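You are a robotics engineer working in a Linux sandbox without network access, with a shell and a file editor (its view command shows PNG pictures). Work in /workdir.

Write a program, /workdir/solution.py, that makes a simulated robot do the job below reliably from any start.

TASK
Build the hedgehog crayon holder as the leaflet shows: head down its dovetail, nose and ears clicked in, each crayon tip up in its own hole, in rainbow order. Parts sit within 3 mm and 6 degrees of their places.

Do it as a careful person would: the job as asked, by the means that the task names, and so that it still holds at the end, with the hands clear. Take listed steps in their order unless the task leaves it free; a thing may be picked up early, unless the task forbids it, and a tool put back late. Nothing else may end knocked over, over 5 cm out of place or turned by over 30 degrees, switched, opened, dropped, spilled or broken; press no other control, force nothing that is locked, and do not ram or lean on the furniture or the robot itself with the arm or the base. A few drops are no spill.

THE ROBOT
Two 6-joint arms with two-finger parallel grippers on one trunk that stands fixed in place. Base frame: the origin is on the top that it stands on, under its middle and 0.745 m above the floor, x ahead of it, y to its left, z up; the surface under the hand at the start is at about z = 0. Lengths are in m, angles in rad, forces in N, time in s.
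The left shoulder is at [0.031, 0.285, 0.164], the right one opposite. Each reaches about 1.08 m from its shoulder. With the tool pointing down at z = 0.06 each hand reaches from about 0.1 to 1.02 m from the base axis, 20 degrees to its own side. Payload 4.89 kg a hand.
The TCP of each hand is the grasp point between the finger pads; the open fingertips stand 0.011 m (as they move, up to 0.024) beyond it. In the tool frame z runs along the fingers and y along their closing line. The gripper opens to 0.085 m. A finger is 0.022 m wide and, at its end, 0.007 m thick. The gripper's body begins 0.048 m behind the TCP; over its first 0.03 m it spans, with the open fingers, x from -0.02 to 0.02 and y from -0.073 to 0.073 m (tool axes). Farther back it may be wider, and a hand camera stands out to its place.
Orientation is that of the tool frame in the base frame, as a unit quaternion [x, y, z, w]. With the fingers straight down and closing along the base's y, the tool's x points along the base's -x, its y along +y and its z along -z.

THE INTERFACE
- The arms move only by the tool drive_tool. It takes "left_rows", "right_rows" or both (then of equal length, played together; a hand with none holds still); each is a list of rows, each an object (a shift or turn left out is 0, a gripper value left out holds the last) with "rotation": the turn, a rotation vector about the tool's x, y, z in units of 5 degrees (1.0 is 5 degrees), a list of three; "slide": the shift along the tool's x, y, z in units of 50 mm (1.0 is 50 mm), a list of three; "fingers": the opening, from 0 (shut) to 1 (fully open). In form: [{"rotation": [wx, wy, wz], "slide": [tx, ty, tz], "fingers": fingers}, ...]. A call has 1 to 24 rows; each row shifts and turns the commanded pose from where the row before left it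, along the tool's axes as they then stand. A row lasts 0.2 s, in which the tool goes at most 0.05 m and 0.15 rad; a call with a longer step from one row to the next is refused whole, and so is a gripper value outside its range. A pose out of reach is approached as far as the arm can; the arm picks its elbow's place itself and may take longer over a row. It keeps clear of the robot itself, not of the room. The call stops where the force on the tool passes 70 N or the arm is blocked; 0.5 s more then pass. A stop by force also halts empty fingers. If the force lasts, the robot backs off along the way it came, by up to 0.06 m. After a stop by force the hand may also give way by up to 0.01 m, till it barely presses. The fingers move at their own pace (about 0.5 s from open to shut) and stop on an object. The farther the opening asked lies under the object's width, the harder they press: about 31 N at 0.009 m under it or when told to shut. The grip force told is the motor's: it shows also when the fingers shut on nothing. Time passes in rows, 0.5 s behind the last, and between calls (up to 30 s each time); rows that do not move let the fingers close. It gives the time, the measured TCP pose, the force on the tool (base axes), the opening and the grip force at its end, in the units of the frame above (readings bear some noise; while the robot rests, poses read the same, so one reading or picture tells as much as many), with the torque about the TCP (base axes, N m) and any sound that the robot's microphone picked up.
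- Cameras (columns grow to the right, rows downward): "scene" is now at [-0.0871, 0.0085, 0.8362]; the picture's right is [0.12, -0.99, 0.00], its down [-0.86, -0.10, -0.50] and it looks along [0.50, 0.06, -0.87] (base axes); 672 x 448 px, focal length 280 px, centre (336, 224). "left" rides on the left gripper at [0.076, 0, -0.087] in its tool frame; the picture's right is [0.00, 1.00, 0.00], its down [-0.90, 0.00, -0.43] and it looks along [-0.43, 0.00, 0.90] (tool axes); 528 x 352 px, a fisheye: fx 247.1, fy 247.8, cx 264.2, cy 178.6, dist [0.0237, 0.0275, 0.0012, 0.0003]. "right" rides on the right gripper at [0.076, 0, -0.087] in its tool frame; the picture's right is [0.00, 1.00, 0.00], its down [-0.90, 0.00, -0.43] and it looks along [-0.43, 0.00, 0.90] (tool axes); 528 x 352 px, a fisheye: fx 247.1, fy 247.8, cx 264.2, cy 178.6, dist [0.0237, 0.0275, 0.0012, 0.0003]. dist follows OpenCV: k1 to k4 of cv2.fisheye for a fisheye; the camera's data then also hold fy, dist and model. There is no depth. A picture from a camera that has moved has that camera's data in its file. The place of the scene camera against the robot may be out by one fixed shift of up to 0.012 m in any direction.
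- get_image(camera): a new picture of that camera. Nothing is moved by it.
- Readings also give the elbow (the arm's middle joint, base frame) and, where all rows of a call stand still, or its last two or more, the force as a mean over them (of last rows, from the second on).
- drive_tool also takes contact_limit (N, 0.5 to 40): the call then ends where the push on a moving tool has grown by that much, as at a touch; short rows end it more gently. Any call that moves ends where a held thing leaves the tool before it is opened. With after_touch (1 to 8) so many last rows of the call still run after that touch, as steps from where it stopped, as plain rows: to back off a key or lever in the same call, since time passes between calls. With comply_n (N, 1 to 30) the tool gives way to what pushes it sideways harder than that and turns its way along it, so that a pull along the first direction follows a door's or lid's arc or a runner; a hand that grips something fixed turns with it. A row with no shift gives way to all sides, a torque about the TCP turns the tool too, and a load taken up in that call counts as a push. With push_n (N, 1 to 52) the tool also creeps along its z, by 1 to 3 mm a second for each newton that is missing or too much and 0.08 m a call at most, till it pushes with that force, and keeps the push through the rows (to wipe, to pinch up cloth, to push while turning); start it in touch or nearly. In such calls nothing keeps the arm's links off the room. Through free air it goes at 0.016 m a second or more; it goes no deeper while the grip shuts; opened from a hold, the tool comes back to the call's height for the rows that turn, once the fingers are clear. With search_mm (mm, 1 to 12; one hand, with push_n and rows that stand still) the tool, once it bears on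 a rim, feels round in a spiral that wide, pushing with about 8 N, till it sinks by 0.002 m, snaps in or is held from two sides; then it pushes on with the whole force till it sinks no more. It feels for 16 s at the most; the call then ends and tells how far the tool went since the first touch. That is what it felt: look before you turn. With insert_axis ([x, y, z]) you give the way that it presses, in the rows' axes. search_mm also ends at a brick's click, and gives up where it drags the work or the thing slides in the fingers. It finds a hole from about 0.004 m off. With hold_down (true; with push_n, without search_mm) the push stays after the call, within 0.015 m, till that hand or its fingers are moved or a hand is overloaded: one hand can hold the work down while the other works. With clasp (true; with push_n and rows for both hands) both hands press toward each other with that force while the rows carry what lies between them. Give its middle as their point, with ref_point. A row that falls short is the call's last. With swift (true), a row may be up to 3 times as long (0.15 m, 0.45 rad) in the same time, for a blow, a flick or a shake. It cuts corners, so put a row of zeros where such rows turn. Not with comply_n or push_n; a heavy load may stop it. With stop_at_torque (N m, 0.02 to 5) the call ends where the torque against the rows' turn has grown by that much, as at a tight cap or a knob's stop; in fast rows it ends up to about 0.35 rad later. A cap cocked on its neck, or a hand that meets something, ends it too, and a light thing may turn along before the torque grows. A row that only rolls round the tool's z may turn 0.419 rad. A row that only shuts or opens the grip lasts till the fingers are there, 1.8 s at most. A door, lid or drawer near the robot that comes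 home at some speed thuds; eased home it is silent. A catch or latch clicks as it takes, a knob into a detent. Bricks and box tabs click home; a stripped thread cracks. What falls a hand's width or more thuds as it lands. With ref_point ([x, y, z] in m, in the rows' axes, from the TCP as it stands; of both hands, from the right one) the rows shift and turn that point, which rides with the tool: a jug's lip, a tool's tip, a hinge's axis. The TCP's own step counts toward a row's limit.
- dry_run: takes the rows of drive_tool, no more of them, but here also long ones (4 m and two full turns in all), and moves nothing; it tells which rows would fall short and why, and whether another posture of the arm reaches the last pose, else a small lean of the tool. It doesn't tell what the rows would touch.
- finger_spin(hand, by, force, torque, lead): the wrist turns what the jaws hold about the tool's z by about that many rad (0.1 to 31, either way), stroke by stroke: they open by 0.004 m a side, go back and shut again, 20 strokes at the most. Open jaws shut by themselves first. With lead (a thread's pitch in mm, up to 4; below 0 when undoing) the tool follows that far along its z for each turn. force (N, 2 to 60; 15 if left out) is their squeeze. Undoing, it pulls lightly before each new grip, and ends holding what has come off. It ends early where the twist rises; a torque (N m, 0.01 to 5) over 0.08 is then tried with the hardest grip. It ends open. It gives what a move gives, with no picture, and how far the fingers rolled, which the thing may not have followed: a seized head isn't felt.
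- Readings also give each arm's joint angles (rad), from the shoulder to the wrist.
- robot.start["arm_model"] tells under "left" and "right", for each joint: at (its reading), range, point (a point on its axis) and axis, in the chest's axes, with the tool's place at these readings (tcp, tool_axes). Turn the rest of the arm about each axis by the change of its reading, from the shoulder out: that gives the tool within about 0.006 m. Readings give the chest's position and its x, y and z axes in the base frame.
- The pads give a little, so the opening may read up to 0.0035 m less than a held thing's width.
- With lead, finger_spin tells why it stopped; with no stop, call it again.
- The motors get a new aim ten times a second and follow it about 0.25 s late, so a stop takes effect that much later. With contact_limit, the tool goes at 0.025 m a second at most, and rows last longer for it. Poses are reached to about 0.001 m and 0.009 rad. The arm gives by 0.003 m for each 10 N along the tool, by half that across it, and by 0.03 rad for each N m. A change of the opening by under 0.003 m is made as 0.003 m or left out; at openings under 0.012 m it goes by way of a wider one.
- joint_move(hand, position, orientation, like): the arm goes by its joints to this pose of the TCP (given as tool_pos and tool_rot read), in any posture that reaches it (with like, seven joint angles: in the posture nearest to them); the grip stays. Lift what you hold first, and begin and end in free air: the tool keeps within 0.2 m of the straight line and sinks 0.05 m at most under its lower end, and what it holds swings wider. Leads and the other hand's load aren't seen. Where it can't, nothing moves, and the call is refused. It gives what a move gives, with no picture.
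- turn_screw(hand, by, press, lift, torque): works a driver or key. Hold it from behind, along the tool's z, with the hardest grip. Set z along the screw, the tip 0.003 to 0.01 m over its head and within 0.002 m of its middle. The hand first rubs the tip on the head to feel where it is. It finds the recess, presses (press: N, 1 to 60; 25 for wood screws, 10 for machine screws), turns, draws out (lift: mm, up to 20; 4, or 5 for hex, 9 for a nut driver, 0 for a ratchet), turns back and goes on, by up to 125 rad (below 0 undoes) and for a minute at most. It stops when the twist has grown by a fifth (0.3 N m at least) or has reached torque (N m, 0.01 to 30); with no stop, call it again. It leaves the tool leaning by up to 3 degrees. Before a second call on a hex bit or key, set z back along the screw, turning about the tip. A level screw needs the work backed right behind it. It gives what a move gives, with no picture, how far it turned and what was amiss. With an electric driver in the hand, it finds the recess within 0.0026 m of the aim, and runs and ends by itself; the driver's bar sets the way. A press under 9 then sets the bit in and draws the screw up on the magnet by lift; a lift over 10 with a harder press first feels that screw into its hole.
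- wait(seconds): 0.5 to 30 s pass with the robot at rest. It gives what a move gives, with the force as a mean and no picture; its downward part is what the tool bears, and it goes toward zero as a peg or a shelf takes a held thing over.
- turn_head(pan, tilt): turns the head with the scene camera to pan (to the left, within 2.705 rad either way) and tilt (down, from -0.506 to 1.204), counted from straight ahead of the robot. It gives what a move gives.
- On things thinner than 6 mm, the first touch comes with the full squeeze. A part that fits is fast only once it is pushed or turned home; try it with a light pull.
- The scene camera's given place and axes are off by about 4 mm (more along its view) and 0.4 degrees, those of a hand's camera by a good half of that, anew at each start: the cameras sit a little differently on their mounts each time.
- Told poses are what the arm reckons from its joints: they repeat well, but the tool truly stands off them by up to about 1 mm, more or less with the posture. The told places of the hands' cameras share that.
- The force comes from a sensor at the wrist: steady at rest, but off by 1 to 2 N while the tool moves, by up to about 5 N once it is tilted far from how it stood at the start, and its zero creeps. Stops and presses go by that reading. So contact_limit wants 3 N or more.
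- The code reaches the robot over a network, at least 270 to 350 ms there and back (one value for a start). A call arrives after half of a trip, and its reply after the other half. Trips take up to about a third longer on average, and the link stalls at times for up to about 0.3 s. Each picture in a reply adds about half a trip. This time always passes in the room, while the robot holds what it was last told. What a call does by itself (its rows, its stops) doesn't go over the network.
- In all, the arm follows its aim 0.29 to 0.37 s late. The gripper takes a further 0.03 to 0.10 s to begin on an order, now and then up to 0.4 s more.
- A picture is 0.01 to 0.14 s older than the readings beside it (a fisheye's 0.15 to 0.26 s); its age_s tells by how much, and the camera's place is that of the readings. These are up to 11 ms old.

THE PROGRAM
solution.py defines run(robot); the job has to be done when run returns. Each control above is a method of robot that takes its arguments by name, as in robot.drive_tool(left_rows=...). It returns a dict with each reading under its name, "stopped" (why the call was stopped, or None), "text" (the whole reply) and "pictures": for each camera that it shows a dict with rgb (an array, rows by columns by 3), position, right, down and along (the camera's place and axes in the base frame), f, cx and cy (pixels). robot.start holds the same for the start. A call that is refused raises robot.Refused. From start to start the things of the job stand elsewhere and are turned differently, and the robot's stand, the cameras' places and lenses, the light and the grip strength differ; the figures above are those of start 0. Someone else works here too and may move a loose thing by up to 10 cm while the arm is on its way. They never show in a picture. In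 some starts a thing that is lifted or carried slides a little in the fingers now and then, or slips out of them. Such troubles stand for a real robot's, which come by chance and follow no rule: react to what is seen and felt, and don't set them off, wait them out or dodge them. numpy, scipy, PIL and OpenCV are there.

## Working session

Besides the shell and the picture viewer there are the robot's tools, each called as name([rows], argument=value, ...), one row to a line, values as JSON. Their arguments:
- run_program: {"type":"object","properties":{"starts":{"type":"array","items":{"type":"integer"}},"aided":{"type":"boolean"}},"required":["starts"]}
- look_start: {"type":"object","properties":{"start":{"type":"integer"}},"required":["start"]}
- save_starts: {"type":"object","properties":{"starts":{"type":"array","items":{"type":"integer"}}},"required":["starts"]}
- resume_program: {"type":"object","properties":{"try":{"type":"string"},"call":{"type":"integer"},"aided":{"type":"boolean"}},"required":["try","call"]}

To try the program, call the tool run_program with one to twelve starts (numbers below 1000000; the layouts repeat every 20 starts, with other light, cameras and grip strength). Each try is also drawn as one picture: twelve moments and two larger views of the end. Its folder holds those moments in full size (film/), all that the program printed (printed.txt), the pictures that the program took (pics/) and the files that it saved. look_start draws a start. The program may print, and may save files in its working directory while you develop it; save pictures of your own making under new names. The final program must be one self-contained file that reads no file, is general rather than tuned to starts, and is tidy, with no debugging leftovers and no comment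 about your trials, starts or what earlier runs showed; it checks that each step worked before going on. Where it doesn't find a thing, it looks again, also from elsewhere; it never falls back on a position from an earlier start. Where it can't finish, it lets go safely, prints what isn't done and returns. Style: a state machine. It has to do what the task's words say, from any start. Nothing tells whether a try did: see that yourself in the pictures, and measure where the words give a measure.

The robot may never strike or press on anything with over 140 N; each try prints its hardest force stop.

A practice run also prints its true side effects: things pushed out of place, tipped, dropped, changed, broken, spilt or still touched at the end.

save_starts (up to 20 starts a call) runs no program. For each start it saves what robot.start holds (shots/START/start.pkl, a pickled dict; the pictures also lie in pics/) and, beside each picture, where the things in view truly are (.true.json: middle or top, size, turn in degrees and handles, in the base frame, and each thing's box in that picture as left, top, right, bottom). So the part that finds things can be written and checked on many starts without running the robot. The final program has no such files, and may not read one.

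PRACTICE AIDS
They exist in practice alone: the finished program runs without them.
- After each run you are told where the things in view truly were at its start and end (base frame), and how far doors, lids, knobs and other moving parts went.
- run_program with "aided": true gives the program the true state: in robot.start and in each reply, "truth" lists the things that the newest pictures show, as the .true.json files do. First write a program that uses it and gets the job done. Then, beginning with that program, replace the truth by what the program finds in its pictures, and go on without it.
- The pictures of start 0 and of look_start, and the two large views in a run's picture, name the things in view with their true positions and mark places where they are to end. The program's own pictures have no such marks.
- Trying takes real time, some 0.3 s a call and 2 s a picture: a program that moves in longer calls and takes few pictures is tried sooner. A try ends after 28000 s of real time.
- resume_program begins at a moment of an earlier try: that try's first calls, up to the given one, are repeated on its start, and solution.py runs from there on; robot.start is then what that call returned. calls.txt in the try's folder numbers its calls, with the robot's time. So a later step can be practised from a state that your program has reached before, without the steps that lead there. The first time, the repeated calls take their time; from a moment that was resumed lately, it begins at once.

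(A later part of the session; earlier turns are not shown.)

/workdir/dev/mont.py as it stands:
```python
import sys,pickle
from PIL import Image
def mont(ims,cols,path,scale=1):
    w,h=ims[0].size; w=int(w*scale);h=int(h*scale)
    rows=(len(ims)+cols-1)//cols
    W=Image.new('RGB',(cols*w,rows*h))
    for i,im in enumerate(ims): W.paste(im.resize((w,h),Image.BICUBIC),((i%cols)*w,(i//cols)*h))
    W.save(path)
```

```bash
cd /workdir; ls -la . dev runs v; cat dev/base.py
```

```text
.:
total 52
drwxr-xr-x  8 agent agent  4096 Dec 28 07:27 .
drwxr-xr-x 22 root  root   4096 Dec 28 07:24 ..
drwxr-xr-x  2 agent agent  4096 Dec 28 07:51 dev
drwxr-xr-x  2 agent agent  4096 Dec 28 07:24 pics
drwxr-xr-x 10 agent agent  4096 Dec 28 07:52 runs
drwxr-xr-x 22 agent agent  4096 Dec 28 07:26 shots
-rw-r--r--  1 agent agent 13315 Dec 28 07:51 solution.py
drwxr-xr-x  3 agent agent  4096 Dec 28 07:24 start0
-rw-r--r--  1 agent agent   721 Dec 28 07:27 tab.py
drwxr-xr-x  2 agent agent  4096 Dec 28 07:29 v

dev:
total 176
drwxr-xr-x 2 agent agent   4096 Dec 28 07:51 .
drwxr-xr-x 8 agent agent   4096 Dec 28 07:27 ..
-rw-r--r-- 1 agent agent 102221 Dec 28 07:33 ba1.pkl
-rw-r--r-- 1 agent agent   1943 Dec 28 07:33 ba1.py
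-rw-r--r-- 1 agent agent   5703 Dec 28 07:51 base.py
-rw-r--r-- 1 agent agent    920 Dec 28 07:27 e1.py
-rw-r--r-- 1 agent agent   1725 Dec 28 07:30 e2.py
-rw-r--r-- 1 agent agent   1593 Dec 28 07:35 e3.py
-rw-r--r-- 1 agent agent    963 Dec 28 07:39 e4.py
-rw-r--r-- 1 agent agent   2245 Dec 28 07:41 e5.py
-rw-r--r-- 1 agent agent   2824 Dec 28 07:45 e6.py
-rw-r--r-- 1 agent agent   2507 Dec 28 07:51 e7.py
-rw-r--r-- 1 agent agent   2788 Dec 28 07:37 geo.py
-rw-r--r-- 1 agent agent    648 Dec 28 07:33 leaf.py
-rw-r--r-- 1 agent agent   1207 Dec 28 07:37 m2.py
-rw-r--r-- 1 agent agent    310 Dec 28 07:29 mont.py
-rw-r--r-- 1 agent agent    448 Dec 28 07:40 show.py
-rw-r--r-- 1 agent agent   1555 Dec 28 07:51 start0.py
-rw-r--r-- 1 agent agent   3550 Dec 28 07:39 vis0.py

runs:
total 40
drwxr-xr-x 10 agent agent 4096 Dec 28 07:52 .
drwxr-xr-x  8 agent agent 4096 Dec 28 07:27 ..
drwxr-xr-x  3 agent agent 4096 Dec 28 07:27 002_start1
drwxr-xr-x  4 agent agent 4096 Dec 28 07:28 003_start0
drwxr-xr-x  4 agent agent 4096 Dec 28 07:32 004_start0
drwxr-xr-x  4 agent agent 4096 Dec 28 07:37 005_start0
drwxr-xr-x  4 agent agent 4096 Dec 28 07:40 006_start0
drwxr-xr-x  4 agent agent 4096 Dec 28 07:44 007_start0
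drwxr-xr-x  4 agent agent 4096 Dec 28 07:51 008_start0
drwxr-xr-x  4 agent agent 4096 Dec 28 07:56 009_start0

v:
total 8512
drwxr-xr-x 2 agent agent    4096 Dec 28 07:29 .
drwxr-xr-x 8 agent agent    4096 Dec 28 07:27 ..
-rw-r--r-- 1 agent agent 1366150 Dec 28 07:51 a.png
-rw-r--r-- 1 agent agent 3920186 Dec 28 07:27 all.png
-rw-r--r-- 1 agent agent 1785307 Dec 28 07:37 b.png
-rw-r--r-- 1 agent agent 1627841 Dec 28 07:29 c.png
import math, pickle, os, sys
import numpy as np
from scipy.spatial.transform import Rotation as Rot
np.set_printoptions(suppress=True,linewidth=170)
def Rz(a): return Rot.from_rotvec([0,0,a]).as_matrix()
def Ry(a): return Rot.from_rotvec([0,a,0]).as_matrix()
def Rx(a): return Rot.from_rotvec([a,0,0]).as_matrix()
DOWN=np.diag([-1.0,1.0,-1.0])
CAM_P=np.array([0.076,0,-0.087])
CAM_A=np.array([-0.4305,0,0.9026])
D=math.radians
def V(*a): return np.array(a,float)
class Bot:
    def __init__(s,robot):
        s.r=robot; s.last=robot.start; s.log=[]
        s.cmd={h:s.pose(h) for h in ('left','right')}
    def pose(s,h):
        return np.array(s.last[h+'_tool_pos'],float),Rot.from_quat(s.last[h+'_tool_rot']).as_matrix()
    def rows(s,p0,R0,p1,R1,step=0.04,astep=0.12,fingers=None):
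        rv=Rot.from_matrix(R0.T@R1).as_rotvec()
        n=max(1,math.ceil(np.linalg.norm(p1-p0)/step),math.ceil(np.linalg.norm(rv)/astep))
        out=[];R=R0
        for i in range(n):
            row={'slide':list(map(float,R.T@(p1-p0)/n/0.05)),'rotation':list(map(float,rv/n/D(5)))}
            if fingers is not None: row['fingers']=fingers
            out.append(row); R=R@Rot.from_rotvec(rv/n).as_matrix()
        return out
    def drive(s,h,rows,**kw):
        for i in range(0,len(rows),24):
            s.last=s.r.drive_tool(**{h+'_rows':rows[i:i+24]},**kw)
            if s.last['stopped']: break
        if s.last['stopped'] or 'push_n' in kw or 'comply_n' in kw: s.cmd[h]=s.pose(h)
        s.extra()
        return s.last
    def extra(s):
        for l in s.last['text'].split('\n'):
            if not l.startswith(('time','left_','right_','chest','head pan','left joints','right joints')): print('   >>',l.replace('the force on the tool changed by as much as was asked; the commanded pose now lies on the row\'s line, as far along as the tool got','touch'))
    def rep(s,h,tag,p,R):
        p1,R1=s.pose(h)
        print(tag,h[0],(p*1000).round(1),'err',((p1-p)*1000).round(1),np.degrees(Rot.from_matrix(R1@R.T).as_rotvec()).round(1),'t',s.last['time'],'F',s.last[h+'_ft_force'],'w',s.last[h+'_width'],s.last[h+'_finger_force'])
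    def move(s,h,p,R=None,step=0.04,astep=0.12,fingers=None,hold=0,**kw):
        p0,R0=s.cmd[h]
        if R is None: R=R0
        p=np.array(p,float); s.cmd[h]=(p,R)
        s.drive(h,s.rows(p0,R0,p,R,step,astep,fingers)+[{}]*hold,**kw)
        if s.last['stopped'] and 'as was asked' in s.last['stopped']:
            u=(p-p0)/np.linalg.norm(p-p0); s.cmd[h]=(p0+u*(u@(s.pose(h)[0]-p0)),R)
        s.rep(h,'move',p,R)
    def jmove(s,h,p,R):
        p=np.array(p,float)
        s.last=s.r.joint_move(hand=h,position=list(map(float,p)),orientation=list(map(float,Rot.from_matrix(R).as_quat())),like=s.last[h+'_joint angles'])
        s.cmd[h]=(p,R); s.extra(); s.rep(h,'jmove',p,R)
    def grip(s,h,w):
        s.drive(h,[{'fingers':w/0.085}]); s.rep(h,'grip',*s.cmd[h])
    def snap(s,cam,name=None):
        r=s.r.get_image(camera=cam)
        pic=r['pictures'][cam]
        r['state']=s.last
        s.log.append((name,cam,r))
        pickle.dump(s.log,open('log.pkl','wb'))
        return pic
    def truth(s,key,cam):
        s.snap(cam,key)
        for t in s.log[-1][2].get('truth',[]):
            if key in t['name']: print('   TRUE',t['name'],t['centre'],t['yaw'],t['tilt'],t['foot_top_z'])
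    def look(s,h,target,dist,R,name=None):
        cam=np.array(target)-dist*(R@CAM_A)
        s.move(h,cam-R@CAM_P,R,hold=2)
        return s.snap(h,name)

def rotvec(v): return Rot.from_rotvec(v).as_matrix()
def logrot(R): return Rot.from_matrix(R).as_rotvec()
def swing_to(axis):
    c=np.cross([0,0,1],axis); n=np.linalg.norm(c)
    return c/n*math.atan2(n,axis[2]) if n>1e-9 else np.zeros(3)
class Kin:
    def __init__(s,start,h):
        m=start['arm_model'][h]; j=[0,1,3,4,5,6]; s.j=j
        o=np.array(start['chest position']); s.h=h
        s.at=np.array(m['at'])[j]; s.rng=np.array(m['range'])[j]; s.pt=np.array(m['point'])[j]+o
        s.ax=np.array(m['axis'])[j]; s.ax/=np.linalg.norm(s.ax,axis=1)[:,None]
        s.tcp=np.array(m['tcp'])+o; s.R=np.array(m['tool_axes']).T
    def fk(s,q):
        R=np.eye(3);t=np.zeros(3);P=[];A=[]
        Rs=Rot.from_rotvec(s.ax*(q-s.at)[:,None]).as_matrix()
        for i in range(6):
            P.append(R@s.pt[i]+t);A.append(R@s.ax[i])
            t=t+R@(s.pt[i]-Rs[i]@s.pt[i]);R=R@Rs[i]
        return R@s.tcp+t,R@s.R,np.array(P),np.array(A)
    def ik(s,p,R,q):
        q=q.copy()
        for _ in range(40):
            p1,R1,P,A=s.fk(q); e=np.r_[p-p1,logrot(R@R1.T)]
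            if np.abs(e).max()<1e-4: return q
            J=np.r_[np.cross(A,p1-P).T,A.T]; d=np.linalg.solve(J.T@J+1e-5*np.eye(6),J.T@e)
            q+=d*min(1,0.4/np.abs(d).max())
    def yaw(s,q): return q[5]-q[0] if s.h=='left' else q[0]-q[5]
def split(R,near):
    sw=swing_to(-R[:,2]); M=rotvec(-sw)@R@DOWN; y=math.atan2(M[1,0],M[0,0])
    return sw,y+2*np.pi*round((near-y)/2/np.pi)
def go(s,h,p,R,fingers=None,hold=0):
    if not hasattr(s,'kin'): s.kin={}
    k=s.kin.get(h) or s.kin.setdefault(h,Kin(START,h))
    q0=np.array(s.last[h+'_joint angles'])[k.j]; p=np.array(p,float); p0,R0=s.cmd[h]
    q=k.ik(p,R,q0); q[5]=(q[5]+np.pi)%(2*np.pi)-np.pi
    assert (q>k.rng[:,0]).all() and (q<k.rng[:,1]).all(),q
    s0,y0=split(R0,k.yaw(q0)); s1,y1=split(R,k.yaw(q))
    n=max(1,math.ceil(np.linalg.norm(p-p0)/.04),math.ceil((np.linalg.norm(s1-s0)+abs(y1-y0))/.13))
    rows=[]
    for i in range(1,n+1):
        f=i/n; pi=s.cmd[h][0]+(p-s.cmd[h][0])*f; Ri=rotvec(s0+(s1-s0)*f)@Rz(y0+(y1-y0)*f)@DOWN
        rows+=s.rows(p0,R0,pi,Ri,1,1,fingers); p0,R0=pi,Ri
    s.cmd[h]=(p,R); s.drive(h,rows+[{}]*hold); s.rep(h,'go',p,R)
Bot.jmove=go
```

```bash
cd /workdir; cat dev/vis0.py; cat dev/e7.py; cat dev/show.py; cat dev/geo.py; head -c 1500 dev/start0.py
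```

```text
import cv2
from scipy.optimize import least_squares
def unit(v):
    v=np.asarray(v,float); return v/np.linalg.norm(v,axis=-1,keepdims=True)
class View:
    def __init__(s,pic,d=np.zeros(6)):
        s.rgb=pic['rgb']; s.img=s.rgb.astype(np.float32)
        u,_,vt=np.linalg.svd(np.array([pic['right'],pic['down'],pic['along']]).T)
        s.R0=u@vt; s.p0=np.array(pic['position'])
        s.f=np.array([pic['f'],pic.get('fy',pic['f'])]); s.c=np.array([pic['cx'],pic['cy']]); s.k=pic.get('dist')
        s.set(d)
    def set(s,d):
        s.p=s.p0+s.R0@d[:3]; s.R=s.R0@Rot.from_rotvec(d[3:6]).as_matrix(); return s
    def proj(s,P):
        q=(np.asarray(P)-s.p)@s.R
        if s.k is None: return q[...,:2]/q[...,2:]*s.f+s.c
        r=np.hypot(q[...,0],q[...,1])+1e-12; t=np.arctan2(r,q[...,2]); t2=t*t; k=s.k
        td=t*(1+t2*(k[0]+t2*(k[1]+t2*(k[2]+t2*k[3]))))
        return q[...,:2]*(td/r)[...,None]*s.f+s.c
    def sample(s,uv):
        uv=uv.astype(np.float32)
        return cv2.remap(s.img,uv[...,0],uv[...,1],cv2.INTER_CUBIC,borderMode=cv2.BORDER_REPLICATE)
def lathe(profile,n=32):
    a=np.arange(n)*2*np.pi/n
    return np.concatenate([np.c_[r*np.cos(a),r*np.sin(a),np.full(n,z)] for z,r in profile])*1e-3
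KNOB=lathe([(0,6.7),(0.6,7.2),(5,7.2),(9.5,7.2),(12,6.5),(14,4.8),(15.2,2.6),(15.5,0.5)])
STEM=lathe([(-10.5,2.6),(-9.8,3.3),(0,3.3)])
def outline(view,pieces,R,p,gap=1.5):
    hulls=[];out=[]
    for P in pieces:
        uv=view.proj(P@R.T+p).astype(np.float32)
        i=cv2.convexHull(uv,returnPoints=False).ravel(); hulls.append((P[i],uv[i]))
    for k,(P,uv) in enumerate(hulls):
        P=np.r_[P,P[:1]];uv=np.r_[uv,uv[:1]]
        e=np.diff(uv,axis=0); l=np.r_[0,np.cumsum(np.linalg.norm(e,axis=1))]
        t=np.arange(gap/2,l[-1],gap); j=np.searchsorted(l,t)-1; f=((t-l[j])/(l[j+1]-l[j]))[:,None]
        X=P[j]*(1-f)+P[j+1]*f; q=uv[j]*(1-f)+uv[j+1]*f; n=unit(np.c_[e[j,1],-e[j,0]])
        ok=np.ones(len(t),bool)
        for m,(_,o) in enumerate(hulls):
            if m!=k: ok&=np.array([cv2.pointPolygonTest(o,(float(a),float(b)),True)<-1.5 for a,b in q])
        out.append((X[ok],n[ok]))
    return np.concatenate([o[0] for o in out]),np.concatenate([o[1] for o in out])
def edges(view,uv,n,span):
    t=np.arange(-span-1,span+1.01,0.25)
    tang=np.c_[-n[:,1],n[:,0]]
    prof=sum(view.sample(uv[:,None]+n[:,None]*t[:,None]+tang[:,None]*o) for o in (-.7,0,.7))/3
    g=np.linalg.norm(prof[:,6:]-prof[:,:-6],axis=-1); t=t[3:-3]
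    i=np.clip(np.argmax(g*np.exp(-0.5*(t/span)**2),axis=1),1,len(t)-2); r=np.arange(len(i))
    for _ in range(3): i=np.clip(i+(g[r,i+1]>g[r,i])-1*(g[r,i-1]>g[r,i]),1,len(t)-2)
    a,b,c=g[r,i-1],g[r,i],g[r,i+1]
    off=t[i]+0.25*np.clip(0.5*(a-c)/np.minimum(a-2*b+c,-1e-6),-1,1)
    return off,b
def fit(views,pieces,pose,x0,sigma,spans=(6,4,2.5,2)):
    x=np.array(x0,float)
    for span in spans:
        R,p=pose(x); data=[]
        for v in views:
            X,n=outline(v,pieces,R,p); uv=v.proj(X@R.T+p); off,g=edges(v,uv,n,span)
            data.append((v,X,n,uv+n*off[:,None],np.minimum(g/30,1)))
        def res(y):
            R,p=pose(y)
            return np.concatenate([w*np.sum((v.proj(X@R.T+p)-q)*n,1) for v,X,n,q,w in data]+[(y-x0)/sigma*0.5])
        s=least_squares(res,x,loss='soft_l1',f_scale=span/6,x_scale=sigma); x=s.x
    return x,np.median(np.abs(s.fun))
def axis_frame(yaw,elev):
    return Rz(yaw)@Ry(np.pi/2-elev)
def peg_pose(x):
    R=axis_frame(x[3],x[4]); return R,x[:3]-R[:,2]*0.007
CAL=np.r_[-0.66e-3,1.49e-3,-3.17e-3,np.radians([-0.3,0.45,-0.12])]
def see_peg(b,h,x0,R,p):
    b.jmove(h,p,R); b.last=b.r.wait(seconds=0.5)
    v=View(b.snap(h,'peg'),CAL)
    x,r=fit([v],[KNOB,STEM],peg_pose,x0,V(.005,.005,1e-5,.3,1e-3),spans=(8,6,4,2.5,2))
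    print('peg',(x[:3]*1000).round(2),np.degrees(x[3:]).round(1),r.round(2)); return x
def inhand(b,h,Rt,pt):
    v=View(b.snap(h,'held'),CAL); p,R=b.pose(h)
    def pose(x): return R@Ry(x[3])@Rt,p+R@(pt+x[:3])
    S=lathe([(-10.5,2.6),(-9.8,3.3),(-3,3.3)])
    x,r=fit([v],[S],pose,np.zeros(4),V(.002,.001,.002,.01),spans=(4,2.5,2))
    print('inhand',(x[:3]*1000).round(2),r.round(2))

def place(b,h,x0,hole,key):
    R=Rz(x0[3])@DOWN
    x=see_peg(b,h,x0,R,V(x0[0],x0[1],.085))
    R=Rz(x[3])@DOWN; g=V(x[0],x[1],.0355)
    b.move(h,g+[0,0,.02],R); b.move(h,g,contact_limit=4); b.grip(h,0)
    b.move(h,g+[0,0,.07],step=.02)
    s=V(.40,.25,.0355); b.jmove(h,s+[0,0,.07],DOWN); b.move(h,s+[0,0,.01]); b.move(h,s-[0,0,.002],contact_limit=3)
    b.grip(h,.028); b.move(h,s+[0,0,.05])
    th=D(55); R=Ry(th)@DOWN
    x=see_peg(b,h,V(.40,.25,.016,0,0),R,V(.41,.25,.06))
    R=Rz(x[3])@Ry(th)@DOWN; Rp,pp=peg_pose(x)
    corner=pp+Rp[:,2]*0.008; corner[2]=0.0105
    g=corner-R@V(-.011,0,.0243)
    b.move(h,g+[0,0,.02],R); b.move(h,g,contact_limit=4); b.grip(h,0)
    p,R=b.pose(h); Rt=R.T@Rp; pt=R.T@(pp-p); print('in tool',(pt*1000).round(1),Rt[:,2].round(3))
    b.move(h,g+[0,0,.08],step=.02,hold=2)
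    R=Rz(D(-90))@Ry(th-D(90))@DOWN
    t=hole-R@pt
    b.jmove(h,t+[0,0,.06],R); b.move(h,t+[0,0,.015],hold=2); b.snap(h,'over')
    b.move(h,t+[0,0,0],contact_limit=6,step=.003)
    b.truth(key,'right')
    b.grip(h,.021); b.move(h,t+[0,0,.04],hold=2); b.truth(key,h)
def press(b,h,hole,key):
    R=Rz(D(-90))@DOWN; t=hole+[0,0,.0155+.024]
    b.jmove(h,t+[0,0,.03],R); b.grip(h,0); b.move(h,t+[0,0,.012]); b.move(h,t-[0,0,.005],contact_limit=4)
    for z in (.002,0,-.002,-.004,-.006,-.008):
        b.move(h,t+[0,0,z],hold=2)
    b.move(h,t+[0,0,.04],fingers=.35,hold=2); b.truth(key,h)

def run(robot):
    b=Bot(robot); h='left'
    b.move(h,[.34,.11,.14])
    place(b,h,V(.311,.116,.016,D(135),0),V(.3651+.01365,.0535,.049),' ear')
    press(b,h,V(.3651+.01365,.0535,.049),' ear')
    b.move(h,[.4,.15,.15])
    place(b,h,V(.483,.176,.016,D(-55),0),V(.3651-.01365,.0535,.049),' ear')
    press(b,h,V(.3651-.01365,.0535,.049),' ear')
    b.look(h,[0.365,0.05,0.05],0.17,Rz(D(-90))@Ry(D(0))@DOWN,'done')
    b.look(h,[0.365,0.05,0.05],0.17,Rz(D(0))@Ry(D(-20))@DOWN,'done')
    b.jmove(h,[.35,.35,.25],DOWN)
import sys;sys.path.insert(0,'/workdir/dev')
from mont import *
import numpy as np
run=sys.argv[1]; idx=eval(sys.argv[2]); cols=int(sys.argv[3]); crop=eval(sys.argv[4]); sc=float(sys.argv[5])
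L=pickle.load(open(f'/workdir/runs/{run}/log.pkl','rb'))
if idx is None: idx=range(len(L))
ims=[Image.fromarray(L[i][2]['pictures'][L[i][1]]['rgb']).crop(crop) for i in idx]
mont(ims,cols,'/workdir/v/a.png',sc)
print([(i,L[i][0],L[i][1][0]) for i in idx])
import numpy as np, cv2, pickle, math
from scipy.spatial.transform import Rotation as Rot
from scipy.optimize import least_squares
def Rz(a): return Rot.from_rotvec([0,0,a]).as_matrix()
class Cam:
    def __init__(s,pic,d=np.zeros(6)):
        s.pic=pic; s.rgb=pic['rgb']
        R=np.array([pic['right'],pic['down'],pic['along']]).T
        u,_,vt=np.linalg.svd(R); s.R0=u@vt; s.p0=np.array(pic['position'])
        s.f=np.array([pic['f'],pic.get('fy',pic['f'])]); s.c=np.array([pic['cx'],pic['cy']]); s.k=pic.get('dist')
        s.set(d)
    def set(s,d):
        s.p=s.p0+s.R0@d[:3]; s.R=s.R0@Rot.from_rotvec(d[3:6]).as_matrix(); return s
    def proj(s,P):
        q=(np.asarray(P)-s.p)@s.R
        if s.k is None: return q[...,:2]/q[...,2:]*s.f+s.c
        r=np.hypot(q[...,0],q[...,1])+1e-12; t=np.arctan2(r,q[...,2]); t2=t*t; k=s.k
        td=t*(1+t2*(k[0]+t2*(k[1]+t2*(k[2]+t2*k[3]))))
        return q[...,:2]*(td/r)[...,None]*s.f+s.c
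    def ray(s,uv):
        m=(np.asarray(uv,float)-s.c)/s.f
        if s.k is None: d=np.concatenate([m,np.ones_like(m[...,:1])],-1)
        else:
            td=np.linalg.norm(m,axis=-1)+1e-12; t=td.copy(); k=s.k
            for _ in range(8):
                t2=t*t; t=t-(t*(1+t2*(k[0]+t2*(k[1]+t2*(k[2]+t2*k[3]))))-td)/(1+t2*(3*k[0]+t2*(5*k[1]+t2*(7*k[2]+t2*9*k[3]))))
            d=np.concatenate([m*(np.sin(t)/td)[...,None],np.cos(t)[...,None]],-1)
        d=d/np.linalg.norm(d,axis=-1,keepdims=True)
        return d@s.R.T
    def onz(s,uv,z):
        d=s.ray(uv); return s.p+d*((z-s.p[2])/d[...,2:])
def rim(cam,uv,rmax,n=32,ch=0):
    """subpixel outline of a dark spot"""
    g=cam.rgb[...,ch].astype(np.float32)
    a=np.arange(n)*2*np.pi/n; r=np.arange(0,rmax,0.1)
    uv=np.array(uv,float)
    for it in range(4):
        X=(uv[0]+np.cos(a)[:,None]*r).astype(np.float32);Y=(uv[1]+np.sin(a)[:,None]*r).astype(np.float32)
        v=cv2.remap(g,X,Y,cv2.INTER_CUBIC)
        lo=np.percentile(v[:,:len(r)//3],30); hi=np.median(v[:,-len(r)//6:],axis=1)
        th=(lo+hi)/2
        i=np.argmax(v>th[:,None],axis=1)
        pts=np.c_[uv[0]+np.cos(a)*r[i],uv[1]+np.sin(a)*r[i]]
        uv=(uv+2*(pts.mean(0)-uv))
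    return uv,pts
def rect(c,o,ex,ey,W,H,s,grid=0.01,gamma=0.7):
    o,ex,ey=map(np.array,(o,ex,ey))
    u,v=np.meshgrid((np.arange(W)-W/2)*s,(np.arange(H)-H/2)*s)
    uv=c.proj(o+u[...,None]*ex+v[...,None]*ey).astype(np.float32)
    im=cv2.remap(c.rgb,uv[...,0],uv[...,1],cv2.INTER_CUBIC)
    im=(255*(im/255.)**gamma).astype(np.uint8)
    if grid:
        g=grid/s
        for i in range(-int(W/2/g),int(W/2/g)+1):
            for j in range(-int(H/2/g),int(H/2/g)+1):
                cv2.drawMarker(im,(int(round(W/2+i*g)),int(round(H/2+j*g))),(255,0,0) if i==0 and j==0 else (0,255,255),cv2.MARKER_CROSS,7,1)
    return im
START={'arm_model': {'left': {'at': [0.20909, 0.04224, 0.0, 1.46625, 1.50849, 1.57062, 0.20839], 'range': [[-2.96706, 2.96706], [-1.65806, 1.95477], [0.0, 0.0], [0.03491, 2.86234], [-1.15192, 4.76475], [-2.96706, 2.96706], [-3.05433, 3.05433]], 'point': [[0.06, 0.42, 0.0], [0.0313, 0.285, 0.0], [0.0313, 0.285, 0.0], [0.0761, 0.4094, 0.4247], [0.4588, 0.3282, 0.4491], [0.4324, 0.204, 0.4491], [0.5302, 0.1832, 0.3491]], 'axis': [[0.0, 0.0, -1.0], [0.2076, 0.9782, 0.0], [0.0, 0.0, 0.0], [0.2076, 0.9782, 0.0], [-0.2076, -0.9782, 0.0], [0.9782, -0.2076, 0.0001], [0.0, 0.0002, 1.0]], 'slides': [False, False, False, False, False, False, False], 'tcp': [0.5303, 0.1832, 0.2071], 'tool_axes': [[-1.0, 0.0008, 0.0], [0.0008, 1.0, -0.0002], [0.0, -0.0002, -1.0]]}, 'right': {'at': [0.07348, -0.09407, 0.0, 1.62839, 1.53414, 1.5708, 0.074], 'range': [[-2.96706, 2.96706], [-1.65806, 1.95477], [0.0, 0.0], [0.03491, 2.86234], [-1.15192, 4.76475], [-2.96706, 2.96706], [-3.05433, 3.05433]], 'point': [[0.06, -0.42, 0.0], [0.0499, -0.2824, 0.0], [0.0499, -0.2824, 0.0], [0.0197, -0.4159, 0.4232], [0.4103, -0.3872, 0.4375], [0.401, -0.2605, 0.4375], [0.5007, -0.2532, 0.3375]], 'axis':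 [[0.0, 0.0, 1.0], [-0.0734, 0.9973, 0.0], [0.0, 0.0, 0.0], [-0.0734, 0.9973, 0.0], [0.0734, -0.9973, 0.0], [-0.9973, -0.0734, 0.0001], [-0.0001, 0.0, -1.0]], 'slides': [False, False, False, False, False, False, False], 'tcp': [0.5007, -0.2532, 0.1954], 'tool_axes': [[-1.0, 0.0006, 0.0001], [0.0006, 1.0, 0.0], [-0.0001, 
```

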